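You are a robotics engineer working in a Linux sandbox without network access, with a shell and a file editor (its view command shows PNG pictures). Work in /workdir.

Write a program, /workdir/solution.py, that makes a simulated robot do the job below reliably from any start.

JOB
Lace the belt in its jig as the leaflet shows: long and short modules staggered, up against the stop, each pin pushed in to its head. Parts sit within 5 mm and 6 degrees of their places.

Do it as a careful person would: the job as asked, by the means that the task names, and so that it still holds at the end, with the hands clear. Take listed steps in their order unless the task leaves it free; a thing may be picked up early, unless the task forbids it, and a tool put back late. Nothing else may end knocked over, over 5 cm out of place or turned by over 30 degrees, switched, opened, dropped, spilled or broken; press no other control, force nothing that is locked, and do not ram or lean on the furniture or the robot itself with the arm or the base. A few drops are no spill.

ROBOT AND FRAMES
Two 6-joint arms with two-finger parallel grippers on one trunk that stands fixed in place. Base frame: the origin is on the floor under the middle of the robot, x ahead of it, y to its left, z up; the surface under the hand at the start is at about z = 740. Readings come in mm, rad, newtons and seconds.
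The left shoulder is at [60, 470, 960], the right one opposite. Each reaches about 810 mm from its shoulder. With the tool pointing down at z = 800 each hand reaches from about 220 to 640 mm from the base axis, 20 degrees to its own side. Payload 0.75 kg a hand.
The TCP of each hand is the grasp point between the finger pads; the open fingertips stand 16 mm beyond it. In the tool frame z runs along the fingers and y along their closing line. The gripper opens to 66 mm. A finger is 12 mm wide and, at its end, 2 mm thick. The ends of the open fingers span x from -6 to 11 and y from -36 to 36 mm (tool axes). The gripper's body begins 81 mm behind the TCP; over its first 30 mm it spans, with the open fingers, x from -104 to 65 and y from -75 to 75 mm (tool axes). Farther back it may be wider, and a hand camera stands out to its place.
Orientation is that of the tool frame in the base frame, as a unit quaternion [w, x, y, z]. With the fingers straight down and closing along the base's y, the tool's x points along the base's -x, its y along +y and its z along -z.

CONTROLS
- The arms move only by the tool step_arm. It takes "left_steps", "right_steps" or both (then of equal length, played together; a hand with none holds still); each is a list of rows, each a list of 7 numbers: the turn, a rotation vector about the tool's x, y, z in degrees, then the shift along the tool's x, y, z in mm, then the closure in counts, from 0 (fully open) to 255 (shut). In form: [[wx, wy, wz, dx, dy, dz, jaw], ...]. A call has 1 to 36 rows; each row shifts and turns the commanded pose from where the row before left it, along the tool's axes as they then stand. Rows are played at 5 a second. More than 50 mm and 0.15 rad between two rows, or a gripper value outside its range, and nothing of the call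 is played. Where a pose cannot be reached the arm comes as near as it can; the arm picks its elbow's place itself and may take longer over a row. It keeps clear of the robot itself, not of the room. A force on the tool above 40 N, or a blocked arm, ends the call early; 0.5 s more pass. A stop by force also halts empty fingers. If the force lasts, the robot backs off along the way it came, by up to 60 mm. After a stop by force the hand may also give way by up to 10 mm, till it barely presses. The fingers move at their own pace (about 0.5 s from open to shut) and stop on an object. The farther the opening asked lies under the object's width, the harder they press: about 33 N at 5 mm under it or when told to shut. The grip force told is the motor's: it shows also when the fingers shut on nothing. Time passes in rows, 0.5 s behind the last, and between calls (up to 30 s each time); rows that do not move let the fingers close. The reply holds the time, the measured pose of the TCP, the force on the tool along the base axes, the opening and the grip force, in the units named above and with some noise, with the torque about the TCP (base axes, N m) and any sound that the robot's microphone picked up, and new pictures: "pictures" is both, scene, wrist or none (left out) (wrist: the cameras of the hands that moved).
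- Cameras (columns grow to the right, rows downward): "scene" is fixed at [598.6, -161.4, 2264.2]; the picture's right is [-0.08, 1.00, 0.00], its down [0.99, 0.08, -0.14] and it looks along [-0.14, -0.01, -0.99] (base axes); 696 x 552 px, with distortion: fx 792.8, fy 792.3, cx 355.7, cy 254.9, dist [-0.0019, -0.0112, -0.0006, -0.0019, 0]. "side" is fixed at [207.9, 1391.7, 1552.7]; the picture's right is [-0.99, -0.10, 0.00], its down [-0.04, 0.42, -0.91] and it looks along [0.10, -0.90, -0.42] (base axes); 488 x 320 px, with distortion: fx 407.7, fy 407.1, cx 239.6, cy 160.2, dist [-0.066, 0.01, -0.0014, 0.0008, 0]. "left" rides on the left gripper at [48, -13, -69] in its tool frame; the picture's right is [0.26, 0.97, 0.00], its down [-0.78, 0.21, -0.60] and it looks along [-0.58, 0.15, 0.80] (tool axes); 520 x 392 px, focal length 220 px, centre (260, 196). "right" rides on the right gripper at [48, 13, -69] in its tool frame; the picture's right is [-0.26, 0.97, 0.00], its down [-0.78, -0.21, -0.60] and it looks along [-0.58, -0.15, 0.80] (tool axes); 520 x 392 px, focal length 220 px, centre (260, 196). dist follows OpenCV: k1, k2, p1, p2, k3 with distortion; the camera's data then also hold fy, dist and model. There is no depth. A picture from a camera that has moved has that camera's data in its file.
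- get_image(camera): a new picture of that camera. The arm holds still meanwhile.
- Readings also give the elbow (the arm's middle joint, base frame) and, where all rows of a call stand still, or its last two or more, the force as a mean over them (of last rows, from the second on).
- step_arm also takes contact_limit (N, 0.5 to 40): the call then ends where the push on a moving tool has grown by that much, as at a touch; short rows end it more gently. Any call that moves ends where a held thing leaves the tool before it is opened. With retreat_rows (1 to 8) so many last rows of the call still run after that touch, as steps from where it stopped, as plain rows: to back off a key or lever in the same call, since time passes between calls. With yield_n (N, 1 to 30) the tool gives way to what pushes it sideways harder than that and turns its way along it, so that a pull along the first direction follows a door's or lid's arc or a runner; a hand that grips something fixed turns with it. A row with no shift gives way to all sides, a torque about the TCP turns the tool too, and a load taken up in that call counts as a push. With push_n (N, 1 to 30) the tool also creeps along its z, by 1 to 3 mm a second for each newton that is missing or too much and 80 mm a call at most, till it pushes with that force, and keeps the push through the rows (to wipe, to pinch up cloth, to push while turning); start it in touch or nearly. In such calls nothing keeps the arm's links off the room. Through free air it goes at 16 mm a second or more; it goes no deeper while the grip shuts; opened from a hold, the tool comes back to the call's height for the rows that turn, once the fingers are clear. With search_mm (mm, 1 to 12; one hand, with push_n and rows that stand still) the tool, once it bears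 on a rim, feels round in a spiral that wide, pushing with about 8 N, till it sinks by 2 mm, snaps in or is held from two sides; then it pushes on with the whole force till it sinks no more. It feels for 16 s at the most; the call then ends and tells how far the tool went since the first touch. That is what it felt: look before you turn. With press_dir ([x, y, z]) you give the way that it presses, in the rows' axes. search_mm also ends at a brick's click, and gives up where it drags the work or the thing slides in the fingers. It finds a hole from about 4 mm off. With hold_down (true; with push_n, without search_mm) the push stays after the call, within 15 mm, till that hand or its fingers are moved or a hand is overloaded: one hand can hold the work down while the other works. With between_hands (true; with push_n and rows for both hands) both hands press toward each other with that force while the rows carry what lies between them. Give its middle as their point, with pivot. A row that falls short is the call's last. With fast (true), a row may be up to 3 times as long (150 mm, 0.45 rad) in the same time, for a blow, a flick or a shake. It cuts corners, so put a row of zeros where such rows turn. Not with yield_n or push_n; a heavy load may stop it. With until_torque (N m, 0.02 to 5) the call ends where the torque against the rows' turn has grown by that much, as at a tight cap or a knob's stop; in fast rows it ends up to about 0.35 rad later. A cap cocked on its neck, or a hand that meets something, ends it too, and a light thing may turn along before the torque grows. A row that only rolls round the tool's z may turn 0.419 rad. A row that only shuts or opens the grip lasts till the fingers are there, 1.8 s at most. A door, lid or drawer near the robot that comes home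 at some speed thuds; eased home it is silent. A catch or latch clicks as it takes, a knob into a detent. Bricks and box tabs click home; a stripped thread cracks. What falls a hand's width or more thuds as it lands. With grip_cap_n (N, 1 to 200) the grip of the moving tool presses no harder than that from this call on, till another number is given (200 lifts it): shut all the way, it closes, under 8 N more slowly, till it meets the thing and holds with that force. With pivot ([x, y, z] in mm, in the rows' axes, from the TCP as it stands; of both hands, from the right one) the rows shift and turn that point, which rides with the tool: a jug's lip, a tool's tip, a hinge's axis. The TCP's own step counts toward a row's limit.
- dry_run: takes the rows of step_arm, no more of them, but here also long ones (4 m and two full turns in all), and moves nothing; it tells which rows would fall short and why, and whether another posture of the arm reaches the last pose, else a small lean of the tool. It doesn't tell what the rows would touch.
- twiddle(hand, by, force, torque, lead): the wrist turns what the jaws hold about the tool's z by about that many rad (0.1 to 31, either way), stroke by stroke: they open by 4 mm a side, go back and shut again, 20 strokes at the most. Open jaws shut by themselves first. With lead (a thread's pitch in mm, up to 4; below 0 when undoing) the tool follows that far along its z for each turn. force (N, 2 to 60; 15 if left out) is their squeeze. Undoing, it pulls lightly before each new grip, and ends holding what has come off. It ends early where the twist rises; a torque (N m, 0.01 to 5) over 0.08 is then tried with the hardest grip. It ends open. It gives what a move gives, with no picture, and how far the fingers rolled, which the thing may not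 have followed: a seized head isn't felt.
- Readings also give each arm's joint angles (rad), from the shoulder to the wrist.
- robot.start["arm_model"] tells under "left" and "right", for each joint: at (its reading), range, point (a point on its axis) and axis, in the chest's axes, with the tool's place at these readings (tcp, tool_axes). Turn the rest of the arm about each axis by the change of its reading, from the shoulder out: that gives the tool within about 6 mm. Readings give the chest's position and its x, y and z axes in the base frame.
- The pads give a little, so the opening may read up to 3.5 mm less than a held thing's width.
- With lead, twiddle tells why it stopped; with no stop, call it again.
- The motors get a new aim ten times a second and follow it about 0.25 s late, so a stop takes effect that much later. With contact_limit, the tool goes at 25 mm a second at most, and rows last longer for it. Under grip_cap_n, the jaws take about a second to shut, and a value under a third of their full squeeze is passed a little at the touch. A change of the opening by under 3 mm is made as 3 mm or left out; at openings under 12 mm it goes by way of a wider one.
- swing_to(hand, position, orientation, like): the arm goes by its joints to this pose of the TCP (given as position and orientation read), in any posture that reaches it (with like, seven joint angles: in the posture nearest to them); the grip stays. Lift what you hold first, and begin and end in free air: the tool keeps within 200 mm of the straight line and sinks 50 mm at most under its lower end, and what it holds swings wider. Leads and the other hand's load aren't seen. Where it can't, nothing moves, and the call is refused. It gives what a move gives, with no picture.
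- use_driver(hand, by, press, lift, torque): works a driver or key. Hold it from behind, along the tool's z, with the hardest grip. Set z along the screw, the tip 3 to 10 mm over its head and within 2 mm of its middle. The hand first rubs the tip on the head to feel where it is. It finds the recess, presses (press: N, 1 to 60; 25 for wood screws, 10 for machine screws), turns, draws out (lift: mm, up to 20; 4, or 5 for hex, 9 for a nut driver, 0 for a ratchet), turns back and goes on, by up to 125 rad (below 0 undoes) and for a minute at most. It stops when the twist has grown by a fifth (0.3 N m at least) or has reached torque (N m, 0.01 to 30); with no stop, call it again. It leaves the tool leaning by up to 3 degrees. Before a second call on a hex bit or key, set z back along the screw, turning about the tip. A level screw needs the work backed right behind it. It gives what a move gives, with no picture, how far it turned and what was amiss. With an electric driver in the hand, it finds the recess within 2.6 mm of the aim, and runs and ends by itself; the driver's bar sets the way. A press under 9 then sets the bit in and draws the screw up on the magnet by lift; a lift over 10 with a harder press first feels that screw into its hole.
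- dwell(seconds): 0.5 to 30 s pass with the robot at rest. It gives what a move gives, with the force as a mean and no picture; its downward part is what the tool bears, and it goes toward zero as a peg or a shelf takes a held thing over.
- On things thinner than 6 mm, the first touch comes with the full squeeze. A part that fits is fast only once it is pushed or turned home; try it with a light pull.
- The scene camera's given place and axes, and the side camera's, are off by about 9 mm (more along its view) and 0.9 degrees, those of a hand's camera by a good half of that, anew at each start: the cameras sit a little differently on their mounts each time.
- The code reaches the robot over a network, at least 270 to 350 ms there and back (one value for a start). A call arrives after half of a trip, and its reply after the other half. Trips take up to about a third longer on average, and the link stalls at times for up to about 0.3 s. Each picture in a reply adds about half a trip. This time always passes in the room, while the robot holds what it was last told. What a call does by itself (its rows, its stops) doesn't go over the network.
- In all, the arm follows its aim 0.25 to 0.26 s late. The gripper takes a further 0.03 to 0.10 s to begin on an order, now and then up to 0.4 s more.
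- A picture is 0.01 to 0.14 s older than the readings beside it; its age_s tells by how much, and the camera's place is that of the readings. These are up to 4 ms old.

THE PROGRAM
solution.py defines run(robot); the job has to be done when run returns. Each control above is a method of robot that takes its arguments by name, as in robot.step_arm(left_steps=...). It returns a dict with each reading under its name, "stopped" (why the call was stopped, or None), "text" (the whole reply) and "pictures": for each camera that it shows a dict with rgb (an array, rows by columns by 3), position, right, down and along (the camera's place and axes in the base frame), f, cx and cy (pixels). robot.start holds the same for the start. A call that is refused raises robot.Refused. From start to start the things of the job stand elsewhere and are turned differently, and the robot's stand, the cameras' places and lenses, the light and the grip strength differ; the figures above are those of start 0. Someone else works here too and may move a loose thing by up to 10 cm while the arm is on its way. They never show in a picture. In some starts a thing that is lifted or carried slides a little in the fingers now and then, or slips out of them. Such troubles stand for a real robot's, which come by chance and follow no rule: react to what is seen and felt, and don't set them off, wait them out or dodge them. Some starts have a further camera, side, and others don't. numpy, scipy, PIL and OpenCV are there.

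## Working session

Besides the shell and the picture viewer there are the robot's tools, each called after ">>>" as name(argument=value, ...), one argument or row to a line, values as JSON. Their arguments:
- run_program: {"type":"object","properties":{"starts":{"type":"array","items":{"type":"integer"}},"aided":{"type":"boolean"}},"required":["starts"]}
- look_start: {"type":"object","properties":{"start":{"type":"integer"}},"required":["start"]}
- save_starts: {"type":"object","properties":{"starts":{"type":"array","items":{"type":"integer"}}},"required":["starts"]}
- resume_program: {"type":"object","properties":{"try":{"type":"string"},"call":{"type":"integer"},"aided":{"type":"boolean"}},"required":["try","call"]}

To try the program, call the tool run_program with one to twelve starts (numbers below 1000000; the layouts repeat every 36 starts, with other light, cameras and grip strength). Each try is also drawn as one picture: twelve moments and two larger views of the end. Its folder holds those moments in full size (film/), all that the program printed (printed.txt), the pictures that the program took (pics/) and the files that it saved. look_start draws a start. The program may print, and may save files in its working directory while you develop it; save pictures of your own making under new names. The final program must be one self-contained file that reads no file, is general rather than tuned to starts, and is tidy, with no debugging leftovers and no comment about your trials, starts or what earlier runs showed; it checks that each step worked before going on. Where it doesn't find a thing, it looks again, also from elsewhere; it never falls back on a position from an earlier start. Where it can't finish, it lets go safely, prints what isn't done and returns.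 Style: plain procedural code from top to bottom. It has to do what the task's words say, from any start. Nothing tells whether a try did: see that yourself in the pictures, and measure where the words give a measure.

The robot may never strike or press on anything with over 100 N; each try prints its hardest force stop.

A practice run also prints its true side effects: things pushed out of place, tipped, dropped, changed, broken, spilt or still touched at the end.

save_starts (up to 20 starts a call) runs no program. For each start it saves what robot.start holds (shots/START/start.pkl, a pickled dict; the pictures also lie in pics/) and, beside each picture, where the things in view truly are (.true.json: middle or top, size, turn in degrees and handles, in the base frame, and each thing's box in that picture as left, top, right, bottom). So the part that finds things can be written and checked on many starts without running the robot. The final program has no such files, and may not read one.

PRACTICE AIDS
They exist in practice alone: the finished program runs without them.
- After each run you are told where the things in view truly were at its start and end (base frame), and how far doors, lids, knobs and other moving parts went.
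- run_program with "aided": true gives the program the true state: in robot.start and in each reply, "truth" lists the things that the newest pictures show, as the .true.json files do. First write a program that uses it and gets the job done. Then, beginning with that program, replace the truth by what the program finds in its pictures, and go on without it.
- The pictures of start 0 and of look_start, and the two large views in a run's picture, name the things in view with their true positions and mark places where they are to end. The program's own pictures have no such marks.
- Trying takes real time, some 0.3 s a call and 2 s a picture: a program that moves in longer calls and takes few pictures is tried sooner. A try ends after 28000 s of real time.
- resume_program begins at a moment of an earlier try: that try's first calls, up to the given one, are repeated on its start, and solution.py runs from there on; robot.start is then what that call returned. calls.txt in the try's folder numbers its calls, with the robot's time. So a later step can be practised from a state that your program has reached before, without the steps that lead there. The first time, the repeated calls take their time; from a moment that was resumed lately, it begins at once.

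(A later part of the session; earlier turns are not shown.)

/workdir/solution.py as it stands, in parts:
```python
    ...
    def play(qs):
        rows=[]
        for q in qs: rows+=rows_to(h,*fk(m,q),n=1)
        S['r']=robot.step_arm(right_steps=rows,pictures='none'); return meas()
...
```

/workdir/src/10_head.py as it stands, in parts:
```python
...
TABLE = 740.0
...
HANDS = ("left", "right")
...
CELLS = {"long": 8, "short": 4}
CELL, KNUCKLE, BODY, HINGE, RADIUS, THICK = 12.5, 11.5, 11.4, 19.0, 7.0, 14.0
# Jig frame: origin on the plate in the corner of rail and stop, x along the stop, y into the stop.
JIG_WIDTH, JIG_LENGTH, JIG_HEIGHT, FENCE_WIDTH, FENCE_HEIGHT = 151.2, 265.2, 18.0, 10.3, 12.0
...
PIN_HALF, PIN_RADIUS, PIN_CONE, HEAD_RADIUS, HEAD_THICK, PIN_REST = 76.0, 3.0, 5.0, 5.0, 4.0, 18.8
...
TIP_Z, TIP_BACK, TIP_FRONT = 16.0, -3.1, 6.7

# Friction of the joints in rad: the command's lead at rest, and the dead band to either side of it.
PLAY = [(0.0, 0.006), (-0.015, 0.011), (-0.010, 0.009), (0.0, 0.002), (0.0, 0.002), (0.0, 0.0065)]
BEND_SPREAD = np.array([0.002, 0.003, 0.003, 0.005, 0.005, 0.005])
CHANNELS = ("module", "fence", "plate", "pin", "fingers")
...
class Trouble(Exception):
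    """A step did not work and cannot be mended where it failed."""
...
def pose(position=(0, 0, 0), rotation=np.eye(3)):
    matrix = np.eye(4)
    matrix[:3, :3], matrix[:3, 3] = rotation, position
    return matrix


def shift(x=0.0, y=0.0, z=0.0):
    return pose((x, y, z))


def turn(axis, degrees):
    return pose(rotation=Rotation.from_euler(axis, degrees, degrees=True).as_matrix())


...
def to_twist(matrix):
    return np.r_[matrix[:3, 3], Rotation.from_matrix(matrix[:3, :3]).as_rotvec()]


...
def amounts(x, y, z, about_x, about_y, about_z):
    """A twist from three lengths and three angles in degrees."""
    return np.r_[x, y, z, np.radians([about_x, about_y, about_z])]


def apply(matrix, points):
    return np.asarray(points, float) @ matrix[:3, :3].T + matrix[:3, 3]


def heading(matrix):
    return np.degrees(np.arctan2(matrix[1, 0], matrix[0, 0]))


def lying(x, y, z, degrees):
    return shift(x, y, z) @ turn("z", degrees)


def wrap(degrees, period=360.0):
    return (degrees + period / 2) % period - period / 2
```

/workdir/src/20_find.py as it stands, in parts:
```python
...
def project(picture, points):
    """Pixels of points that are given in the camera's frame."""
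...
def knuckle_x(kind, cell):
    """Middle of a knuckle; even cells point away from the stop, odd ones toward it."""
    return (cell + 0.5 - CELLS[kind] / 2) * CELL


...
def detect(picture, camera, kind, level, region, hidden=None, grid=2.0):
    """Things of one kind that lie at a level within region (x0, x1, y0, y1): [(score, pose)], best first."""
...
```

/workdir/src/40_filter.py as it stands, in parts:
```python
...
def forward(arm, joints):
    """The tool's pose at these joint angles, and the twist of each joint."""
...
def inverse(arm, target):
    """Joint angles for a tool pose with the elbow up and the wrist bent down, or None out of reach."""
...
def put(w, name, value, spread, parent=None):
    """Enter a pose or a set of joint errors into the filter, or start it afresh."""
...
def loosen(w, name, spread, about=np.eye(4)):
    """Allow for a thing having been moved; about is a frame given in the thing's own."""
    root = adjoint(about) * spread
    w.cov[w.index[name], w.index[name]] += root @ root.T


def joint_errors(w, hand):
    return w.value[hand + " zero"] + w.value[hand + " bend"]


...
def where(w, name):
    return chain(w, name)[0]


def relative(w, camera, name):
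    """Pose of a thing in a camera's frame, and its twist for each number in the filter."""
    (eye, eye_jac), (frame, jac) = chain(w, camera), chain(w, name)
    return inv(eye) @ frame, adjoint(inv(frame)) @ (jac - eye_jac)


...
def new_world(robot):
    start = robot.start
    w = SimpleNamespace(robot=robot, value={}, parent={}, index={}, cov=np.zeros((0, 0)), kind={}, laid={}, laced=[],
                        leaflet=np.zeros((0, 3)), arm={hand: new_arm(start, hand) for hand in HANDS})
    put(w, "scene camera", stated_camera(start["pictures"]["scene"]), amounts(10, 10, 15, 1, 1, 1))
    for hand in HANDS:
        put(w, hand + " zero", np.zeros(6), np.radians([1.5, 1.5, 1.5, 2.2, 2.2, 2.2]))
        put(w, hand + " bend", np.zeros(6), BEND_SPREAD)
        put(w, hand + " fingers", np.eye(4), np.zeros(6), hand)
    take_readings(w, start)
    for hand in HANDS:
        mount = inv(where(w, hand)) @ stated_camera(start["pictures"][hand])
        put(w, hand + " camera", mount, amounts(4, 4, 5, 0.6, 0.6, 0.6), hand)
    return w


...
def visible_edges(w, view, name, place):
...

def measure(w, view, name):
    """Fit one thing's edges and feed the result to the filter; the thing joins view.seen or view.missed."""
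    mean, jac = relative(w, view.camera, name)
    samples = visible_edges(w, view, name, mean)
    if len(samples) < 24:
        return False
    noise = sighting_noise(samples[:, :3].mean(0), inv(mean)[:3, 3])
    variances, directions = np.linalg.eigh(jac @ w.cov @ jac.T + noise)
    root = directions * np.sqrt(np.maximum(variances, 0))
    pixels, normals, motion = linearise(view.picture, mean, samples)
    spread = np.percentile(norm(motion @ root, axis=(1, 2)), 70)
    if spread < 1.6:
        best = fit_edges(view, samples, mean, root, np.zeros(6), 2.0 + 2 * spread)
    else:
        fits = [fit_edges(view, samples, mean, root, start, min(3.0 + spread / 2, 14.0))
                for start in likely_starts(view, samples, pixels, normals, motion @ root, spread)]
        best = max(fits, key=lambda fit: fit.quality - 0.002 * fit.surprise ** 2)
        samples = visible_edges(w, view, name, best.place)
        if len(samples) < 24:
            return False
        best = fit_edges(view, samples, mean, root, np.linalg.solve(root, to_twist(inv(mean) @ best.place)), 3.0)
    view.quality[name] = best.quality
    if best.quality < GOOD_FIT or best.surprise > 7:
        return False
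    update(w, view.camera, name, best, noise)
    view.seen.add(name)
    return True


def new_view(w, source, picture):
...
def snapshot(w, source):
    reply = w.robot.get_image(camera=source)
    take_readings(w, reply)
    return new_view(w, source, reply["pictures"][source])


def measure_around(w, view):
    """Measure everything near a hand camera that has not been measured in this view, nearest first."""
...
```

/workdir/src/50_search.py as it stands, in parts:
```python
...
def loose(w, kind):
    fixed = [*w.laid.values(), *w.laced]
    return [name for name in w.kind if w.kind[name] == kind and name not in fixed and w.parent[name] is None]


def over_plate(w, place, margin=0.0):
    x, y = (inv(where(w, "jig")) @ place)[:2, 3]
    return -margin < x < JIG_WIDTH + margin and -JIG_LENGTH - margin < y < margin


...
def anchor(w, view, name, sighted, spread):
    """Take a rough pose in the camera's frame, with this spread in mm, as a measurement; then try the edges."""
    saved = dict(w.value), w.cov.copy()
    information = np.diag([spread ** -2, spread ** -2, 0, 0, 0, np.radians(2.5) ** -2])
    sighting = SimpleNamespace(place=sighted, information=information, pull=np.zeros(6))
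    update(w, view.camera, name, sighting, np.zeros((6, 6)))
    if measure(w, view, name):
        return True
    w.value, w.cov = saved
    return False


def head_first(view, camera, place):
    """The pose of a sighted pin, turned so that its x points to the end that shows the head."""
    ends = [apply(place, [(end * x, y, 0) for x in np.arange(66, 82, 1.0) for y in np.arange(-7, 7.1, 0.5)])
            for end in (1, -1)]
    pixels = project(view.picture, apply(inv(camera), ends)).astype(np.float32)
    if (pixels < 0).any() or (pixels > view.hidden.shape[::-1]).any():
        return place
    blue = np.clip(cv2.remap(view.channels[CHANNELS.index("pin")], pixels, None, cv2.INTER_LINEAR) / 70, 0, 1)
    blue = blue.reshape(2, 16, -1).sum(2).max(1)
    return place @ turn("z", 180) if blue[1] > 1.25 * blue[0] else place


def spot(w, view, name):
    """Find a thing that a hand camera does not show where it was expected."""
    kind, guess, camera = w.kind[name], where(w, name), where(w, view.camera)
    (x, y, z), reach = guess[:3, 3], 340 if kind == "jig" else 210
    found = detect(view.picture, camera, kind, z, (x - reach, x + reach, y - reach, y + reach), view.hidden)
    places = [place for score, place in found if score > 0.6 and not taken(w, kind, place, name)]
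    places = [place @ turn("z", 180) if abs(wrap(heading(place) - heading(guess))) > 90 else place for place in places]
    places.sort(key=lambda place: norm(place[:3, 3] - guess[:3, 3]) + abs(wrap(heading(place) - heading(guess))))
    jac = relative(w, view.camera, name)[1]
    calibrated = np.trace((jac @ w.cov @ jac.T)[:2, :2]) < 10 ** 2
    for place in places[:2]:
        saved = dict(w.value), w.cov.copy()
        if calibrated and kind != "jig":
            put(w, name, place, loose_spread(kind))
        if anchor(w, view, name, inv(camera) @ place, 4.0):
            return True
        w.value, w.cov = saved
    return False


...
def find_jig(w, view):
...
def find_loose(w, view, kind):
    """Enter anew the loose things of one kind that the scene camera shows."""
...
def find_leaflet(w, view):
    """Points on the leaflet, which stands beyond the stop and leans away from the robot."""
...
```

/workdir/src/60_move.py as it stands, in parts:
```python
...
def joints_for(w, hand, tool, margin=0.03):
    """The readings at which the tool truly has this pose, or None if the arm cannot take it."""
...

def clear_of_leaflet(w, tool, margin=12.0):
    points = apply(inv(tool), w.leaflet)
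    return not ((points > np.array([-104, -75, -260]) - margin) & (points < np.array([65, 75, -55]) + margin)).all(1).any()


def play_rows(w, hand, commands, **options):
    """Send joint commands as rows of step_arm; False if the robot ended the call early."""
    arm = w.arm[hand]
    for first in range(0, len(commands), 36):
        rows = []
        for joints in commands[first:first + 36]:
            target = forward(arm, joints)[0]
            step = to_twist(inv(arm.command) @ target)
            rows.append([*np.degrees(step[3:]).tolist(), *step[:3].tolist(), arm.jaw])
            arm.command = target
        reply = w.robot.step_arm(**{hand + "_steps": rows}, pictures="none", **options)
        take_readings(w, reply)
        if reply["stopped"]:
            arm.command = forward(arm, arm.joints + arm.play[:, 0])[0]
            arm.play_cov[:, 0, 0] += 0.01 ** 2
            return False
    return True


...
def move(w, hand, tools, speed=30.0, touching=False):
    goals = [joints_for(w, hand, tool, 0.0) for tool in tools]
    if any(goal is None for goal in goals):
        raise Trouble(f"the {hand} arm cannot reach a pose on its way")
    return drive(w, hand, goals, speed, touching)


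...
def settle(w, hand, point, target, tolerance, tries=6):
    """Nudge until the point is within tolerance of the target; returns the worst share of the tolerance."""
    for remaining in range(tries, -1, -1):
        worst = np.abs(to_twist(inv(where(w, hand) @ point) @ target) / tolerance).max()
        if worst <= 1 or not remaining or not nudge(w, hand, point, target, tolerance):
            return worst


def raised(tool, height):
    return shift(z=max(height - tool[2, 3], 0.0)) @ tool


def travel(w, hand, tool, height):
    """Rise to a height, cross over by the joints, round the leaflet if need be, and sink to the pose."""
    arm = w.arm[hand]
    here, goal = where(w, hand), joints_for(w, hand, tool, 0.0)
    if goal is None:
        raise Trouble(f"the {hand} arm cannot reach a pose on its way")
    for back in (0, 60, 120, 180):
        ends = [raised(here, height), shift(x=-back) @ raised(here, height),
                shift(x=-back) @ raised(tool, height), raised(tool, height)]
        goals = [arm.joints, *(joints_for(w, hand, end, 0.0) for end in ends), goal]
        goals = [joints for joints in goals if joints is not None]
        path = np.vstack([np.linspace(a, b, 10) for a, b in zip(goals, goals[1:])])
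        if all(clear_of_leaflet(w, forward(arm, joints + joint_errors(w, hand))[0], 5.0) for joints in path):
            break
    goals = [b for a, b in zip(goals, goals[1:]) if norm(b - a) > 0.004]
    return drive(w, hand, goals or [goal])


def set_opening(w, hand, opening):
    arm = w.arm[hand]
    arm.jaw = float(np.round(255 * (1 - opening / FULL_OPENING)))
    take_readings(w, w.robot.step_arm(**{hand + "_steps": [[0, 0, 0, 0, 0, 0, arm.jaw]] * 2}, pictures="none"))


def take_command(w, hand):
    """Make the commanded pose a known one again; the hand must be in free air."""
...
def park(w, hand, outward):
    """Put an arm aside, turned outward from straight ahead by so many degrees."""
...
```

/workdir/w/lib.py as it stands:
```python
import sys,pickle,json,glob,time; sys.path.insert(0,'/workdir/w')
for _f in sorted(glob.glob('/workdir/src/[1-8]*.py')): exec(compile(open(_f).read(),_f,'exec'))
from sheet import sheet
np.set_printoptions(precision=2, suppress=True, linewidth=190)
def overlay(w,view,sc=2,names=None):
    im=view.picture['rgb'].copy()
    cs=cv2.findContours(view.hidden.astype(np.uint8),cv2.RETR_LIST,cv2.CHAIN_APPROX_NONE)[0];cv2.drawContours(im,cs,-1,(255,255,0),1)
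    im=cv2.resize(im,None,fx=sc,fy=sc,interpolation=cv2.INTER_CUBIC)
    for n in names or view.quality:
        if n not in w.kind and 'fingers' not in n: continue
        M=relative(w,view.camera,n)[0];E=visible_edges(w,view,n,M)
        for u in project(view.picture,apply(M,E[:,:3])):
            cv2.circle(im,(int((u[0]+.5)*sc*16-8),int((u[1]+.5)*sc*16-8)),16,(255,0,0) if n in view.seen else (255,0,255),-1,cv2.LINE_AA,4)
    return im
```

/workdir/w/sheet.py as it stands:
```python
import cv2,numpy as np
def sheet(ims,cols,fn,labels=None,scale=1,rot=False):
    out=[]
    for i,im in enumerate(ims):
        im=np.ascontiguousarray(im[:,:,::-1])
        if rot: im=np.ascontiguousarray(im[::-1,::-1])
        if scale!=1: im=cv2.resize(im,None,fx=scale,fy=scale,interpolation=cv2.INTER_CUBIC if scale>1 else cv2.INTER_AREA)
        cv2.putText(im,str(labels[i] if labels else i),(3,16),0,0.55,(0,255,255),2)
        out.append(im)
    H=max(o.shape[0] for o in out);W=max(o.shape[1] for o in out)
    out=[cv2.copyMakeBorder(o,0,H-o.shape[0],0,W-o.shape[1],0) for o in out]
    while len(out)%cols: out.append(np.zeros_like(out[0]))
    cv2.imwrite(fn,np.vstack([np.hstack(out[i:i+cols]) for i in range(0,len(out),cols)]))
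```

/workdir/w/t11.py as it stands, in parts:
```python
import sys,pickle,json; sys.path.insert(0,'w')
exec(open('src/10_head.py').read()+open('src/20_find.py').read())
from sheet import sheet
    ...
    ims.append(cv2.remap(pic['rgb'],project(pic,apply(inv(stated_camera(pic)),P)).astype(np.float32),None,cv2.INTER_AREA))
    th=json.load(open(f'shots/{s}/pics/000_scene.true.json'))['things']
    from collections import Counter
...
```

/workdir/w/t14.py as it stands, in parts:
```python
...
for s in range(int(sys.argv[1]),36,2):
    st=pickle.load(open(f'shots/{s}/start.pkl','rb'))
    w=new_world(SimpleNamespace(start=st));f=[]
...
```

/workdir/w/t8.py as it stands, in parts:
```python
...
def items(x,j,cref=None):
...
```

```bash
cd /workdir; python - <<'E'
s=open('src/40_filter.py').read()
s=s.replace('''def measure(w, view, name):
    """Fit one thing's edges and feed the result to the filter; the thing joins view.seen or view.missed."""''','''def measure(w, view, name, widest=7.0):
    """Fit one thing's edges and feed the filter, unless its place is more than widest mm in doubt."""''')
s=s.replace('''    if spread < 1.6:''','''    if spread * np.median(apply(mean, samples[:, :3])[:, 2]) / view.picture["f"] > widest:
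        return False
    if spread < 1.6:''')
s=s.replace('''    if measure(w, view, name):
        return True''','''    if measure(w, view, name, 40.0):
        return True''')
s=s.replace('''            measure(w, view, name)
''','''            measure(w, view, name, 80.0 if name == "jig" else 5.0)
''')
open('src/40_filter.py','w').write(s)
s=open('src/50_search.py').read()
s=s.replace('''    if measure(w, view, name):
        return True''','''    if measure(w, view, name, 40.0):
        return True''')
a=s.index('def head_first');b=s.index('def spot')
s=s[:a]+'''def shows_head(w, view, name):
    """Whether the end of a pin that is taken for its point is too wide for that."""
    grid = [[(x, y, 0) for y in np.arange(-8, 8.1, 0.25)] for x in np.arange(-4, 9, 0.5) - PIN_HALF]
    pixels = project(view.picture, apply(relative(w, view.camera, name)[0], grid)).astype(np.float32)
    blue = cv2.remap(view.channels[CHANNELS.index("pin")], pixels, None, cv2.INTER_LINEAR)
    return (blue > 0.45 * blue.max()).sum(1).max() * 0.25 > 8.5


'''+s[b:]
s=s.replace('''    (x, y, z), reach = guess[:3, 3], 340 if kind == "jig" else 210
    found = detect(view.picture, camera, kind, z, (x - reach, x + reach, y - reach, y + reach), view.hidden)''','''    x, y, z = guess[:3, 3]
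    found = detect(view.picture, camera, kind, z, (x - 210, x + 210, y - 210, y + 210), view.hidden)''')
s=s.replace('if calibrated and kind != "jig":','if calibrated:')
s+='''def look(w, hand, sought=None):
    """Take a picture with a hand camera and measure all that it shows; search for the sought thing."""
    view, held = snapshot(w, hand), w.arm[hand].held
    if held:
        pads = inv(w.value[held]) @ shift(z=TIP_Z - 4)
        for slip in (amounts(0.3, 0.03, 0.3, 0.05, 0.5, 0.05), amounts(2.5, 0.5, 2.5, 1.5, 6, 1.5)):
            loosen(w, held, slip, pads)
            if measure(w, view, held, 20.0):
                break
    if sought and not measure(w, view, sought):
        measure_around(w, view)
        if sought not in view.seen:
            spot(w, view, sought)
    measure_around(w, view)
    return view


'''
open('src/50_search.py','w').write(s)
s=open('src/60_move.py').read()
a=s.index('def clear_of_leaflet');b=s.index('def play_rows')
s=s[:a]+'''def touches(tool, points, margin):
    """Whether any of the points comes within margin of the gripper's body or camera."""
    local = apply(inv(tool), points)
    return any(((local > np.subtract(low, margin)) & (local < np.add(high, margin))).all(1).any()
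               for low, high in (((-104, -75, -260), (65, 75, -81)), ((-30, -45, -81), (68, 45, -52))))


'''+s[b:]
s=s.replace("if all(clear_of_leaflet(w, forward(arm, joints + joint_errors(w, hand))[0], 5.0) for joints in path):","if not any(touches(forward(arm, joints + joint_errors(w, hand))[0], w.leaflet, 8.0) for joints in path):")
open('src/60_move.py','w').write(s)
s=open('src/10_head.py').read()
s=s.replace('''# Jig frame''','''ROWS, PITCH, BELT_WIDTH = 5, 38.0, 150.0
# Jig frame''')
s=s.replace('''
# Friction of''','''PINCH_OPENING, CARRY_HEIGHT, PIN_TILT, PIN_REACH = 20.0, 46.0, 30.0, 50.0

# Friction of''')
open('src/10_head.py','w').write(s)
E
cat > src/70_handle.py <<'E'
# ---------------------------------------------------------------- picking up and setting down

def pinch(tilt, tip):
    """The tool facing along y and leaning back by tilt, with the middle of its fingers' ends at tip."""
    facing = pose(rotation=[[0, 1, 0], [1, 0, 0], [0, 0, -1]])
    return shift(*tip) @ turn("x", tilt) @ facing @ shift(-(TIP_BACK + TIP_FRONT) / 2, 0, -TIP_Z)


def knuckle_grip(kind, cell, tilt):
    """The tool, in a module's frame, with its fingers in the gaps beside one rear knuckle."""
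    return pinch(tilt, (knuckle_x(kind, cell), -HINGE - 0.5, 3.0 + 4.9 * np.sin(np.radians(abs(tilt)))))


def pin_grip(tilt):
    return shift(x=PIN_REACH - PIN_HALF) @ turn("z", 90) @ pinch(tilt, (0, 0, -5.5))


def can_work_at(w, hand, tool, rise, margin):
    """Whether the arm can take this pose and rise from it, clear of leaflet and jig."""
    if any(joints_for(w, hand, shift(z=z) @ tool, margin) is None for z in (0, rise)):
        return False
    top = [(x, -y, THICK) for x in range(-10, 151, 20) for y in range(-10, 271, 20)]
    return not touches(tool, w.leaflet, 15.0) and not touches(tool, apply(where(w, "jig"), top), 4.0)


def holding(w, hand):
    arm = w.arm[hand]
    return arm.held is not None and arm.opening > (6.5 if w.kind[arm.held] in CELLS else 2.0)


def take(w, hand, name, grip):
    """Pinch a loose thing and lift it; False if it was not where expected or did not come along."""
    arm, kind, planned = w.arm[hand], w.kind[name], where(w, name)
    tip, above = shift(z=TIP_Z), 17.0 if kind in CELLS else 15.0
    set_opening(w, hand, PINCH_OPENING)
    for height in (70.0, above + 12, above):
        tool = shift(z=height) @ where(w, name) @ grip
        if joints_for(w, hand, tool, 0.01) is None or touches(tool, w.leaflet, 5.0):
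            return False
        if height == 70:
            travel(w, hand, tool, TABLE + 90)
            take_command(w, hand)
        else:
            move(w, hand, [tool], 15.0)
            settle(w, hand, tip, tool @ tip, amounts(1.5, 1.2, 2.0, 1.2, 2, 1.2), 3 * (height == above))
        view = look(w, hand, name)
        if name not in view.seen:
            del w.kind[name]
            return False
        if kind == "pin" and height == 70 and shows_head(w, view, name):
            put(w, name, where(w, name) @ turn("z", 180), amounts(3, 2, 1, 0, 0.3, 1))
            return False
        if height < 70 and np.abs(to_twist(inv(planned) @ where(w, name)) / amounts(8, 8, 8, 99, 8, 8)).max() > 1:
            return False
        planned = where(w, name)
    tool = planned @ grip
    settle(w, hand, tip, shift(z=above) @ tool @ tip, amounts(1.5, 1.2, 2.0, 1.2, 2, 1.2), 3)
    if not move(w, hand, [tool], 8.0) or settle(w, hand, tip, tool @ tip, amounts(1.3, 1.2, 1.2, 1.2, 2, 1.5), 4) > 2.5:
        move(w, hand, [shift(z=40) @ tool], touching=True)
        return False
    look(w, hand)
    set_opening(w, hand, 0.0)
    in_hand = inv(where(w, hand)) @ where(w, name)
    in_hand = shift(y=-(in_hand @ grip)[1, 3]) @ in_hand
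    put(w, name, in_hand, np.zeros(6), hand)
    loosen(w, name, amounts(0.5, 0.7, 0.5, 1.5, 0.4, 1.5), inv(in_hand) @ tip)
    arm.held = name
    if holding(w, hand):
        look(w, hand)
        move(w, hand, [shift(z=z) @ tool for z in (12, CARRY_HEIGHT - (planned[2, 3] - TABLE) * (kind != "pin"))], 12.0)
    if holding(w, hand) and name in look(w, hand).seen:
        return True
    return give_up_load(w, hand)


def release(w, hand, level):
    """Open the fingers on a thing that rests at this level, and lift them off it."""
    arm = w.arm[hand]
    name, place, arm.held = arm.held, where(w, arm.held), None
    set_opening(w, hand, PINCH_OPENING - 2)
    spread = amounts(1.0, 1.0, 1.0, 0, 1.5, 1.5) if w.kind[name] == "pin" else amounts(1.0, 1.0, 0.1, 0.1, 0.1, 1.5)
    put(w, name, lying(*place[:2, 3], level, heading(place)), spread)
    move(w, hand, [shift(z=z) @ where(w, hand) for z in (16, 40)], 10.0)


def give_up_load(w, hand):
    """Open a hand that has lost its load or cannot account for it; the thing is to be found anew."""
    arm = w.arm[hand]
    name = arm.held
    if holding(w, hand):
        place = where(w, name)
        level = TABLE + JIG_HEIGHT * over_plate(w, place, 20) + 2 + HEAD_RADIUS * (w.kind[name] == "pin")
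        move(w, hand, [shift(z=level - place[2, 3]) @ where(w, hand)], 10.0, touching=True)
    set_opening(w, hand, PINCH_OPENING)
    move(w, hand, [raised(where(w, hand), TABLE + 90)], touching=True)
    del w.kind[name]
    w.parent[name] = arm.held = None
    return False


def gap_to_others(w, name, place):
    """Clearance of a module at this pose from the other things and from the jig."""
    half = CELLS[w.kind[name]] * CELL / 2
    points = apply(place, [(x, y, 0) for x in np.linspace(-half, half, 7) for y in np.linspace(-32, 32, 5)])
    gaps = []
    for other, kind in w.kind.items():
        if other != name:
            local = apply(inv(where(w, other)), points)[:, :2]
            middle, size = {"jig": ((55, -127), (100, 140)), "pin": (0, (PIN_HALF, HEAD_RADIUS))}.get(kind) or (
                0, (CELLS[kind] * CELL / 2, 32))
            gaps.append((np.abs(local - middle) - size).max(1).min())
    return min(gaps)


def free_spot(w, name, hand, grip, next_grip):
    """Where this hand can set a module down for the right hand to take it with next_grip."""
    spots = [lying(x, y, TABLE, angle) for x in range(260, 481, 20) for y in range(-140, 181, 20)
             for angle in range(-180, 180, 30)]
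    start = where(w, name)
    spots.sort(key=lambda spot: norm(spot[:3, 3] - start[:3, 3]) + abs(wrap(heading(spot) - heading(start))) / 2)
    for spot in spots:
        if (can_work_at(w, hand, spot @ grip, 70, 0.1)
                and any(can_work_at(w, "right", spot @ turn("z", half) @ next_grip, 70, 0.2) for half in (0, 180))
                and gap_to_others(w, name, spot) > 10):
            return spot
    return None


def bring_near(w, name, next_grip):
    """Move a module to where the right hand can take it; False if no hand can get at it."""
    kind, ways = w.kind[name], []
    for hand, half, cell, tilt in product(HANDS, (0, 180), range(0, CELLS[kind], 2), (0, 12, 22, 30, 35, -12)):
        grip = turn("z", half) @ knuckle_grip(kind, cell, tilt)
        if can_work_at(w, hand, where(w, name) @ grip, 70, 0.05):
            joints = joints_for(w, hand, where(w, name) @ grip)
            cost = abs(tilt - 10) / 20 + abs(knuckle_x(kind, cell)) / 20 + 6 * max(0.8 - joints[2], 0, abs(joints[5]) - 2.7)
            ways.append((cost, hand, grip))
    for _, hand, grip in sorted(ways, key=lambda way: way[0])[:8]:
        spot = free_spot(w, name, hand, grip, next_grip)
        if spot is not None:
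            break
    else:
        return False
    park(w, "left" if hand == "right" else "right", 0)
    if take(w, hand, name, grip):
        travel(w, hand, shift(z=22) @ spot @ inv(w.value[name]), where(w, hand)[2, 3])
        if holding(w, hand):
            look(w, hand)
            move(w, hand, [shift(z=0.5) @ spot @ inv(w.value[name])], 8.0, touching=True)
        if holding(w, hand):
            release(w, hand, TABLE)
            look(w, hand, name)
        else:
            give_up_load(w, hand)
    return True


E
cat > src/80_job.py <<'E'
# ---------------------------------------------------------------- the belt

def survey(w, kinds):
    """Put the arms aside and find the loose things of these kinds with the scene camera."""
    for hand in HANDS:
        park(w, hand, 40 if hand == "left" else 90)
    view = snapshot(w, "scene")
    if "jig" in w.kind:
        measure(w, view, "jig", 80.0)
    elif find_jig(w, view):
        find_leaflet(w, view)
    else:
        return
    for kind in kinds:
        find_loose(w, view, kind)


def get_bearings(w):
    """Find everything, then learn where the hand cameras sit and how far the right arm's readings are off."""
    for hand in HANDS:
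        measure(w, new_view(w, hand, w.robot.start["pictures"][hand]), hand + " fingers", 80.0)
        take_command(w, hand)
    for _ in range(3):
        survey(w, ("long", "short", "pin"))
        if "jig" in w.kind:
            break
    else:
        raise Trouble("the jig was not found")
    seen = 0
    for x, y, z, angle in ((80, -150, 140, 180), (60, -170, 100, 90), (70, -110, 70, 30)):
        tool = where(w, "jig") @ lying(x, y, z, angle) @ pinch(10, (0, 0, 0))
        if can_work_at(w, "right", tool, 0, 0.05):
            travel(w, "right", tool, TABLE + 150)
            seen += "jig" in look(w, "right").seen
    if not seen:
        raise Trouble("the right hand's camera does not show the jig")
    for hand in HANDS:
        set_opening(w, hand, PINCH_OPENING)
        measure(w, snapshot(w, hand), hand + " fingers", 80.0)


def slot(row, side):
    """Kind and place in the jig of the left (0) or right (1) module of a row, counted from the stop."""
    kind = ("long", "short")[(row + side) % 2]
    half = CELLS[kind] * CELL / 2
    return kind, shift(BELT_WIDTH - half if side else half, -HINGE - RADIUS - PITCH * row)


def displacement(w, name, row, side):
    """A module's pose as seen from its place in the belt."""
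    return inv(where(w, "jig") @ slot(row, side)[1]) @ where(w, name)


def aim(w, row, side):
    """Where a module fits best between the rail and the modules that lie there already."""
    kind, place = slot(row, side)
    first = int(place[0, 3] / CELL - CELLS[kind] / 2)
    lows = [displacement(w, w.laid[row, 0], row, 0)[0, 3] - 1 if side else -0.5]
    highs, depths = [], [0.0] * (row == 0)
    for before in (0, 1) if row else ():
        other, other_place = slot(row - 1, before)
        for cell in range(0, CELLS[other], 2):
            tip = np.array([knuckle_x(other, cell), -HINGE - RADIUS, 0])
            x, y, _ = apply(displacement(w, w.laid[row - 1, before], row - 1, before), tip) - tip
            number = int((other_place[0, 3] + tip[0]) / CELL) - first
            if 0 <= number < CELLS[kind]:
                lows.append(x - 1)
                depths.append(y)
            if 0 < number <= CELLS[kind]:
                highs.append(x + 1)
    x = (max(lows) + min(highs)) / 2 if row else max(lows) + (1.2 if side else 0.4)
    return where(w, "jig") @ place @ shift(x, np.mean(depths))


def tilt_for(w, row, side):
    """The steepest lean, for the widest view ahead, at which the wrist still works well at this place."""
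    kind, place = slot(row, side)
    for tilt in (28, 24, 20, 16, 12, 8, 4, 0):
        grip = knuckle_grip(kind, CELLS[kind] // 2, tilt)
        joints = [joints_for(w, "right", where(w, "jig") @ place @ shift(0, y, z) @ grip, 0.08)
                  for y, z in ((3, 0), (-40, 0), (-40, 30))]
        if all(each is not None and each[4] > 0.55 for each in joints):
            return tilt
    raise Trouble("the right arm cannot work in the jig")


def fetch(w, kind, grip):
    """Get a module of this kind into the right hand; returns its name."""
    for _ in range(10):
        if not loose(w, kind) or any(w.parent[name] is None and name not in w.kind for name in w.value if kind in name):
            survey(w, [kind])
        names = sorted(loose(w, kind), key=lambda name: norm(where(w, name)[:2, 3] - w.arm["right"].shoulder[:2])
                       - 1000 * over_plate(w, where(w, name), 30))
        ways = [(name, half) for name in names for half in (0, 180)
                if can_work_at(w, "right", where(w, name) @ turn("z", half) @ grip, 70, 0.06)]
        if ways:
            name = ways[0][0]
            half = max((half for other, half in ways if other == name),
                       key=lambda half: joints_for(w, "right", where(w, name) @ turn("z", half) @ grip)[4])
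            put(w, name, where(w, name) @ turn("z", half), amounts(2, 2, 0.05, 0.05, 0.05, 1.5))
            park(w, "left", 40)
            if take(w, "right", name, grip):
                return name
        elif names and not any(bring_near(w, name, grip) for name in names):
            raise Trouble(f"no {kind} module is within reach")
    raise Trouble(f"no {kind} module could be picked up")


def jostle(w, row):
    """Allow for the modules of a row and of the one before having been pushed a little."""
    for (other_row, _), name in w.laid.items():
        if other_row >= row - 1:
            loosen(w, name, amounts(0.6, 0.6, 0, 0, 0, 0.6))


def slide_in(w, name, row, side):
    """Slide the held module into its place; False if it does not get there."""
    front, tolerance = shift(y=HINGE + RADIUS, z=RADIUS), amounts(0.3, 1.0, 0.9, 2.0, 0.9, 0.8)

    def tool_at(x, y, z):
        return aim(w, row, side) @ shift(x, y, z) @ inv(w.value[name])

    def miss(y, z):
        return to_twist(inv(aim(w, row, side) @ shift(0, y, z) @ front) @ where(w, name) @ front)

    travel(w, "right", tool_at(6, -38, CARRY_HEIGHT - JIG_HEIGHT), where(w, "right")[2, 3])
    before = -17.0 if row else -4.0
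    for way in ([], [(5, -32, 8), (3, before - 6, 2.5)]):
        if way:
            move(w, "right", [tool_at(*point) for point in way], 10.0)
        if not holding(w, "right") or name not in look(w, "right").seen:
            return False
    for attempt in range(5):
        for _ in range(3):
            settle(w, "right", w.value[name] @ front, aim(w, row, side) @ shift(0, before, 1.3) @ front, tolerance)
            look(w, "right")
            if np.abs(miss(before, 1.3) / tolerance).max() < 1.3:
                break
        for y in (before + 6, 1.0):
            move(w, "right", [tool_at(0, y, 1.2)], 3.0, touching=y > 0 or row == 0)
            jostle(w, row)
            look(w, "right")
            if not holding(w, "right"):
                return False
            if miss(y, 0)[1] < -3.0:
                break
        else:
            return True
        move(w, "right", [tool_at(0, before - 3, 1.5)], 6.0, touching=True)
    return False


def lay_module(w, row, side):
    kind = slot(row, side)[0]
    grip = knuckle_grip(kind, CELLS[kind] // 2, tilt_for(w, row, side))
    for _ in range(5):
        name = fetch(w, kind, grip)
        if not slide_in(w, name, row, side):
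            give_up_load(w, "right")
            continue
        release(w, "right", TABLE + JIG_HEIGHT)
        jostle(w, row)
        if name in look(w, "right", name).seen:
            if np.abs(to_twist(displacement(w, name, row, side)) / amounts(3, 3, 3, 3, 3, 3)).max() < 1:
                w.laid[row, side] = name
                return
    raise Trouble(f"a {kind} module does not go into row {row + 1}")


def mouth(w, hinge):
    """The open end of a hinge's bore, with x pointing out of the belt."""
    first, second = (apply(inv(where(w, "jig")) @ where(w, w.laid[row, 1]),
                           (CELLS[slot(row, 1)[0]] * CELL / 2 - 0.5, y, RADIUS))
                     for row, y in ((hinge + 1, HINGE), (hinge, -HINGE)))
    return where(w, "jig") @ shift(first[0], 0.7 * first[1] + 0.3 * second[1], RADIUS)


def thread(w, name, hinge):
    """Put the point of the held pin through the first knuckles; False if it does not go in."""
    point, tolerance = shift(x=-PIN_HALF), amounts(1.5, 0.5, 0.6, 30, 1.0, 0.8)

    def tool_at(depth, z=0.0):
        return mouth(w, hinge) @ shift(PIN_HALF - depth, 0, z) @ inv(w.value[name])

    def miss(depth):
        return to_twist(inv(mouth(w, hinge) @ shift(x=-depth)) @ where(w, name) @ point)

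    travel(w, "right", tool_at(-14, 22), where(w, "right")[2, 3])
    if not holding(w, "right") or name not in look(w, "right").seen:
        return False
    move(w, "right", [tool_at(-16, 3), tool_at(-9)], 8.0)
    look(w, "right")
    for _ in range(3):
        settle(w, "right", w.value[name] @ point, mouth(w, hinge) @ shift(x=3.5), tolerance)
        look(w, "right")
        if np.abs(miss(-3.5) / tolerance).max() < 1.3:
            break
    for depth in (6, 18, 40):
        move(w, "right", [tool_at(depth)], 3.0)
        jostle(w, hinge + 1)
        look(w, "right")
    return True


def push_home(w, name, hinge):
    """Push on the head with the shut fingers until it meets the belt."""
    pusher = turn("z", 90) @ pinch(10, (0, -5.1, -8))
    head = where(w, name) @ shift(x=PIN_HALF)
    set_opening(w, "right", 0.0)
    for z in (35, 0):
        start = lying(*(where(w, name) @ shift(x=PIN_HALF))[:3, 3], heading(where(w, "jig")))
        travel(w, "right", start @ shift(10, 0, z) @ pusher, TABLE + 80 if z else 0)
        look(w, "right")
    for out in (90, 65, 40, 15, 4):
        head = mouth(w, hinge) @ shift(x=out)
        move(w, "right", [head @ pusher], 5.0, touching=True)
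        tip = apply(inv(head), where(w, "right") @ inv(pusher)[:, 3:] [:, 0])[0] if False else (inv(head) @ where(w, "right") @ inv(pusher))[0, 3]
        put(w, name, head @ shift(x=tip - PIN_HALF), amounts(2, 0.7, 0.7, 0, 0.5, 0.5))
        jostle(w, hinge + 1)
        look(w, "right")
    move(w, "right", [head @ shift(10, 0, z) @ pusher for z in (0, 30)], 10.0)
    look(w, "right")


def lace_pin(w, hinge):
    for _ in range(6):
        if not loose(w, "pin"):
            survey(w, ["pin"])
        names = [name for name in loose(w, "pin") if can_work_at(w, "right", where(w, name) @ pin_grip(PIN_TILT), 70, 0.05)]
        if not names or not take(w, "right", names[0], pin_grip(PIN_TILT)):
            continue
        name = names[0]
        if not thread(w, name, hinge):
            give_up_load(w, "right")
            continue
        release(w, "right", TABLE + JIG_HEIGHT + RADIUS)
        look(w, "right")
        push_home(w, name, hinge)
        w.laced.append(name)
        return
    raise Trouble(f"pin {hinge + 1} could not be put in")


def run(robot):
    w = new_world(robot)
    try:
        get_bearings(w)
        for row in range(ROWS):
            for side in (0, 1):
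                lay_module(w, row, side)
            if row:
                lace_pin(w, row - 1)
    except (Trouble, robot.Refused) as trouble:
        print(f"Not done: {trouble}.")
    for hand in HANDS:
        if w.arm[hand].held:
            give_up_load(w, hand)
        park(w, hand, 0)
E
cat > src/90_dev.py <<'E'


# ================================================================ development only
import pickle, time, sys, os, traceback
np.set_printoptions(precision=1, suppress=True, linewidth=220, sign=" ")
DEV = SimpleNamespace(calls=0, pics=0, reply=None, cpu=time.process_time(), stop=None, resume=None, views=[], moves=[], w=None, verbose=1)
#OPTIONS


class Spy:
    def __init__(self, robot):
        self.robot, self.start, self.Refused = robot, robot.start, robot.Refused

    def __getattr__(self, name):
        def call(**kw):
            DEV.calls += 1
            reply = getattr(self.robot, name)(**kw)
            DEV.reply = reply
            text = reply.get("text", "")
            if reply.get("stopped"):
                print(f"  !! call {DEV.calls} {name} stopped: {reply['stopped']}")
            for line in text.splitlines():
                if "sound" in line.lower() or "heard" in line.lower() or "short" in line.lower().split(":")[0]:
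                    print(f"  !! call {DEV.calls}: {line[:200]}")
            return reply
        return call


def _deg(m):
    t = to_twist(m)
    return np.r_[t[:3], np.degrees(t[3:])]


def _wrap(name, before=None, after=None):
    f = globals()[name]

    def g(*a, **k):
        if before:
            before(*a, **k)
        r = f(*a, **k)
        if after:
            after(r, *a, **k)
        return r
    globals()[name] = g


def _after_look(view, w, hand, sought=None):
    DEV.pics += 1
    held = w.arm[hand].held
    jig = inv(where(w, "jig"))
    text = ""
    if held:
        m = jig @ where(w, held)
        if w.kind[held] == "pin":
            m = m @ shift(x=-PIN_HALF)
        text = f"{held} in jig {_deg(m)} hand {_deg(w.value[held])[:3]}"
    elif sought in w.kind:
        text = f"{sought} at {where(w, sought)[:3, 3]} {heading(where(w, sought)):.1f}"
    q = " ".join(f"{n.replace('ong ', '').replace('hort ', '').replace('in ', '')}{'=' if n in view.seen else '!'}{int(v * 100)}" for n, v in view.quality.items())
    print(f"  look {DEV.pics} c{DEV.calls} {hand[0]} {sys._getframe(2).f_code.co_name} {text} o={w.arm[hand].opening} | {q}")
    marks = []
    for n in view.quality:
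        if n in w.kind:
            M = relative(w, view.camera, n)[0]
            marks.append((n, n in view.seen, project(view.picture, apply(M, visible_edges(w, view, n, M)[:, :3])).astype(np.float32)))
    state = {k: v for k, v in vars(w).items() if k != "robot"}
    state["cov"] = w.cov.astype(np.float32)
    pickle.dump(dict(n=DEV.pics, hand=hand, picture={**view.picture, "rgb": cv2.imencode(".jpg", view.picture["rgb"], [1, 97])[1]}, marks=marks,
                     value=dict(w.value), kind=dict(w.kind), parent=dict(w.parent), joints=w.arm[hand].joints, truth=DEV.reply.get("truth")), open("views.pkl", "ab"))


def _before_drive(w, hand, goals, *a, **k):
    DEV.from_ = w.arm[hand].joints, w.arm[hand].play.copy()


def _after_drive(r, w, hand, goals, speed=30.0, touching=False):
    arm = w.arm[hand]
    DEV.moves.append((DEV.calls, hand, DEV.from_[0], goals, arm.joints, DEV.from_[1], touching, speed, DEV.reply.get(hand + "_force")))
    if DEV.verbose > 1:
        print(f"    drive c{DEV.calls} way {(goals[-1] - (goals[-2] if len(goals) > 1 else DEV.from_[0])) * 1e3} miss {(arm.joints - goals[-1]) * 1e3} F {DEV.reply.get(hand + '_force')}")


def _checkpoint(label):
    def f(w, *a):
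        print(f"== {label} {a} call {DEV.calls} t={DEV.reply['time_s'] if DEV.reply and 'time_s' in DEV.reply else 0} cpu={time.process_time() - DEV.cpu:.0f}", flush=True)
        pickle.dump(({k: v for k, v in vars(w).items() if k != "robot"}, DEV.calls, DEV.pics), open(f"state_{DEV.calls}.pkl", "wb"))
        if DEV.stop == (label, *a):
            raise Trouble("stopped for development")
    return f


def _belt(r, w, *a):
    print("   belt", " ".join(f"{k[0]}{'LR'[k[1]]}{_deg(displacement(w, n, *k))[[0, 1, 5]]}" for k, n in w.laid.items()),
          " ".join(f"{n}{_deg(inv(where(w, 'jig')) @ where(w, n) @ shift(x=PIN_HALF - HEAD_THICK))[:3]}" for n in w.laced))


_wrap("look", after=_after_look)
_wrap("drive", _before_drive, _after_drive)
_wrap("lay_module", _checkpoint("lay"), _belt)
_wrap("lace_pin", _checkpoint("pin"), _belt)
_wrap("survey", after=lambda r, w, kinds: print("  survey", kinds, {n: where(w, n)[:2, 3].round().tolist() for k in kinds for n in loose(w, k)}))
_wrap("take", lambda w, hand, name, grip: print(f"  take {hand} {name} {where(w, name)[:3, 3]} {heading(where(w, name)):.0f}"), lambda r, *a: r or print("  take FAILED"))
_wrap("give_up_load", lambda w, hand: print(f"  GIVE UP {hand} opening {w.arm[hand].opening}"))
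_wrap("spot", after=lambda r, w, v, n: print("  spot", n, r))
_wrap("settle", lambda *a: setattr(DEV, "c0", DEV.calls), lambda r, *a: DEV.verbose > 1 and print(f"    settle {DEV.calls - DEV.c0} calls worst {r:.2f}"))
_run, _new_world, _bearings, _lay, _lace = run, new_world, get_bearings, lay_module, lace_pin


def new_world(robot):
    if DEV.resume:
        state, DEV.calls, DEV.pics = pickle.load(open(DEV.resume, "rb"))
        DEV.w = SimpleNamespace(robot=robot, **state)
    else:
        DEV.w = _new_world(robot)
    return DEV.w


def get_bearings(w):
    if not DEV.resume:
        _bearings(w)


def lay_module(w, row, side):
    if (row, side) not in w.laid:
        _lay(w, row, side)


def lace_pin(w, hinge):
    if hinge >= len(w.laced):
        _lace(w, hinge)


def run(robot):
    t0 = time.time()
    try:
        _run(Spy(robot))
    except Exception:
        print("CRASH", traceback.format_exc()[-1500:])
    pickle.dump(DEV.moves, open("moves.pkl", "wb"))
    w = DEV.w
    print(f"END calls {DEV.calls} pics {DEV.pics} real {time.time() - t0:.0f}s cpu {time.process_time() - DEV.cpu:.0f}s laid {len(w.laid)} laced {len(w.laced)} zero", w.value["right zero"] * 1e3, w.value["left zero"] * 1e3)
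E
cat > build.sh <<'E'
#!/bin/bash
# usage: build.sh final | build.sh 'DEV.stop=...; ...'
cd /workdir
if [ "$1" = final ]; then cat src/[1-8]*.py > solution.py; else cat src/[1-9]*.py | python -c "import sys; print(sys.stdin.read().replace('#OPTIONS', sys.argv[1]))" "$1" > solution.py; fi
python -m py_compile solution.py && wc -l solution.py
E
chmod +x build.sh
python - <<'E'
s=open('/workdir/src/80_job.py').read()
s=s.replace('''apply(inv(head), where(w, "right") @ inv(pusher)[:, 3:] [:, 0])[0] if False else ''','')
s=s.replace('''        if not loose(w, kind) or any(w.parent[name] is None and name not in w.kind for name in w.value if kind in name):
            survey(w, [kind])
''','''        if len(loose(w, kind)) < ROWS - sum(w.kind[name] == kind for name in w.laid.values()):
            survey(w, [kind])
''')
open('/workdir/src/80_job.py','w').write(s)
E
cat > w/t15.py <<'E'
exec(open('/workdir/w/lib.py').read())
J=pickle.load(open('w/jigs.pkl','rb'));print(type(J),J[0] if 0 in J else J)
E
python w/t15.py
```

```text
<class 'dict'> (array([ 530.5, -199. ]), np.float64(-89.99999999999999), 0.8889551162719727)
```

```bash
cd /workdir; cat > w/t15.py <<'E'
exec(open('/workdir/w/lib.py').read())
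J=pickle.load(open('w/jigs.pkl','rb'))
for s in range(int(sys.argv[1]),36,2):
    t0=time.time()
    st=pickle.load(open(f'shots/{s}/start.pkl','rb'));w=new_world(SimpleNamespace(start=st))
    if s not in J: print(s,'no jig');continue
    put(w,'jig',lying(*J[s][0],758,-90),np.zeros(6));w.kind['jig']='jig'
    v=new_view(w,'scene',st['pictures']['scene']);find_leaflet(w,v)
    for i,t in enumerate(json.load(open(f'shots/{s}/pics/000_scene.true.json'))['things']):
        k={'long':'long','short':'short','hinge':'pin'}.get(t['name'].split()[0])
        if k: put(w,f'{k} {i}',lying(*t['centre'][:2],758.8 if k=='pin' else 740,t['yaw']),np.zeros(6));w.kind[f'{k} {i}']=k
    tilts=[];j6=[]
    for r in range(5):
        for sd in(0,1):
            try:
                t=tilt_for(w,r,sd);k,p=slot(r,sd);j6.append(joints_for(w,'right',where(w,'jig')@p@knuckle_grip(k,CELLS[k]//2,t))[5])
            except Trouble: t=-1
            tilts.append(t)
    out=''
    for n,k in w.kind.items():
        if k in CELLS:
            g=knuckle_grip(k,CELLS[k]//2,24)
            if any(can_work_at(w,'right',where(w,n)@turn('z',h)@g,70,.06) for h in(0,180)): out+='d'
            else:
                ways=[(hand,tilt) for hand,half,cell,tilt in product(HANDS,(0,180),range(0,CELLS[k],2),(0,12,22,30,35,-12)) if can_work_at(w,hand,where(w,n)@turn('z',half)@knuckle_grip(k,cell,tilt),70,.05)]
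                out+='r' if len(ways)>4 else f'[{len(ways)} {where(w,n)[:2,3]} {heading(where(w,n)):.0f}]'
    pins=''.join('y' if can_work_at(w,'right',where(w,n)@pin_grip(30),70,.05) else 'N' for n in loose(w,'pin'))
    q=[joints_for(w,'right',where(w,'jig')@shift(150+76-d,-45-38*h,7)@pin_grip(30)) for h in range(4) for d in(-15,40)]+[joints_for(w,'right',where(w,'jig')@shift(150+d,-45-38*h,7)@turn('z',90)@pinch(10,(0,-5,-8))) for h in range(4) for d in(125,4)]
    print(s,J[s][0].round(),tilts,'j6',np.abs(j6).max().round(2),out,pins,'ins',sum(x is None for x in q),np.min([x[4] for x in q if x is not None]).round(2),flush=True)
E
export OMP_NUM_THREADS=1 OPENBLAS_NUM_THREADS=1; (python w/t15.py 0 > w/o0.txt 2>&1 &  python w/t15.py 1 > w/o1.txt 2>&1; wait); sort -n w/o0.txt w/o1.txt
```

```text
                       ~~~~^^^
                       ~~~~^^^
    put(w,'jig',lying(*J[s][0],758,-90),np.zeros(6));w.kind['jig']='jig'
    put(w,'jig',lying(*J[s][0],758,-90),np.zeros(6));w.kind['jig']='jig'
  File "/workdir/w/t15.py", line 7, in <module>
  File "/workdir/w/t15.py", line 7, in <module>
0 [ 530. -199.] [12, 8, 12, 4, 4, 0, 4, 0, 0, -1] j6 2.76 rddrddrrd[0 [588. -22.] -98] yyyy ins 0 0.55
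Traceback (most recent call last):
Traceback (most recent call last):
TypeError: 'NoneType' object is not subscriptable
TypeError: 'NoneType' object is not subscriptable
```

```bash
cd /workdir; cat > w/t16.py <<'E'
exec(open('/workdir/w/lib.py').read())
J=pickle.load(open('w/jigs.pkl','rb'));print({s:(J[s][0].round().tolist() if J[s] else None) for s in J})
st=pickle.load(open(f'shots/0/start.pkl','rb'));w=new_world(SimpleNamespace(start=st))
for c in((530,-300),(530,-200),(585,-100)):
  for r,sd in((1,0),(1,1),(4,0),(4,1)):
    k,p=slot(r,sd);o=[]
    for t in(0,10,20,28):
        q=inverse(w.arm['right'],lying(*c,758,-90)@p@shift(0,-17,0)@knuckle_grip(k,CELLS[k]//2,t));o.append(q[3:] if q is not None else None)
    print(c,r,sd,*o)
E
python w/t16.py
```

```text
{0: [530.0, -199.0], 1: None, 2: None, 3: None, 4: None, 5: [529.0, -100.0], 6: [581.0, -248.0], 7: [533.0, -101.0], 8: None, 9: [526.0, -95.0], 10: None, 11: [588.0, -144.0], 12: None, 13: [530.0, -152.0], 14: [580.0, -198.0], 15: [534.0, -100.0], 16: [531.0, -197.0], 17: [526.0, -199.0], 18: None, 19: [532.0, -96.0], 20: None, 21: None, 22: [586.0, -146.0], 23: [524.0, -247.0], 24: None, 25: [530.0, -147.0], 26: [525.0, -194.0], 27: [533.0, -150.0], 28: None, 29: [533.0, -302.0], 30: [529.0, -300.0], 31: None, 32: [528.0, -197.0], 33: [533.0, -98.0], 34: None, 35: None}
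(530, -300) 1 0 [-0.    0.74 -2.78] [-0.14  0.5  -2.63] [-0.54  0.29 -2.2 ] [-1.4   0.22 -1.31]
(530, -300) 1 1 [ 0.    0.7  -2.97] [-0.08  0.45 -2.88] [-0.39  0.19 -2.55] [-2.02  0.12 -0.91]
(530, -300) 4 0 [-0.    0.52 -2.72] [-0.27  0.31 -2.4 ] [-1.27  0.19 -1.34] [-2.04  0.32 -0.5 ]
(530, -300) 4 1 [ 0.    0.48 -2.99] [-0.13  0.24 -2.84] [-2.05  0.08 -0.89] [-2.76  0.32 -0.15]
(530, -200) 1 0 [-0.    0.84 -2.57] [-0.17  0.63 -2.38] [-0.52  0.45 -2.02] [-0.98  0.39 -1.53]
(530, -200) 1 1 [-0.    0.76 -2.72] [-0.15  0.53 -2.55] [-0.55  0.33 -2.13] [-1.27  0.26 -1.38]
(530, -200) 4 0 [-0.    0.62 -2.44] [-0.29  0.45 -2.11] [-0.84  0.36 -1.5 ] [-1.33  0.41 -0.94]
(530, -200) 4 1 [-0.    0.54 -2.64] [-0.29  0.34 -2.31] [-1.13  0.23 -1.39] [-1.83  0.33 -0.62]
(585, -100) 1 0 [-0.    1.13 -2.47] [-0.15  0.91 -2.34] [-0.37  0.71 -2.12] [-0.64  0.61 -1.84]
(585, -100) 1 1 [-0.    0.99 -2.58] [-0.14  0.76 -2.45] [-0.4   0.56 -2.18] [-0.75  0.45 -1.81]
(585, -100) 4 0 [-0.    0.84 -2.35] [-0.21  0.67 -2.12] [-0.54  0.56 -1.77] [-0.89  0.53 -1.4 ]
(585, -100) 4 1 [-0.    0.73 -2.48] [-0.22  0.54 -2.24] [-0.65  0.41 -1.77] [-1.14  0.4  -1.24]
```

```bash
cd /workdir; cat > w/t16.py <<'E'
exec(open('/workdir/w/lib.py').read())
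for s in range(36):
    for t in json.load(open(f'shots/{s}/pics/000_scene.true.json'))['things']:
        k=t['name'].split()[0]
        if k not in CELLS: continue
        P=lying(*t['centre'][:2],740,t['yaw']);o=[]
        for tilt,yaws in((30,[0]),(35,[0]),(35,[-12,12]),(35,[-20,20])):
            o.append(min(norm((P@turn('z',half)@shift(knuckle_x(k,c),-19.5)@turn('z',y)@pinch(tilt,(0,0,6))@shift(z=-200))[:3,3]-(60,sy,960)) for half in(0,180) for c in range(0,CELLS[k],2) for y in yaws for sy in(-470,470)))
        if o[0]>585: print(s,k,t['centre'][:2],t['yaw'],np.round(o))
E
python w/t16.py
```

```text
0 short [588.0, -22.0] -98.0 [609. 597. 581. 570.]
3 short [621.0, 63.0] 3.0 [615. 608. 587. 575.]
9 short [641.0, 168.0] -2.0 [605. 602. 577. 562.]
14 long [648.0, 61.0] 29.0 [588. 575. 565. 562.]
17 short [607.0, -109.0] 19.0 [618. 617. 592. 575.]
19 short [666.0, 129.0] -59.0 [624. 620. 596. 582.]
19 short [605.0, 47.0] 107.0 [608. 602. 580. 567.]
21 short [607.0, -68.0] 15.0 [625. 623. 598. 582.]
25 short [557.0, -8.0] 9.0 [588. 577. 561. 553.]
26 short [573.0, 0.0] -84.0 [593. 583. 567. 559.]
29 short [684.0, -158.0] 34.0 [687. 689. 663. 646.]
31 short [632.0, 118.0] 152.0 [670. 673. 647. 630.]
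32 short [577.0, -98.0] 40.0 [635. 624. 611. 594.]
33 short [647.0, 89.0] -57.0 [640. 637. 612. 597.]
34 long [559.0, -56.0] 50.0 [593. 578. 580. 565.]
```

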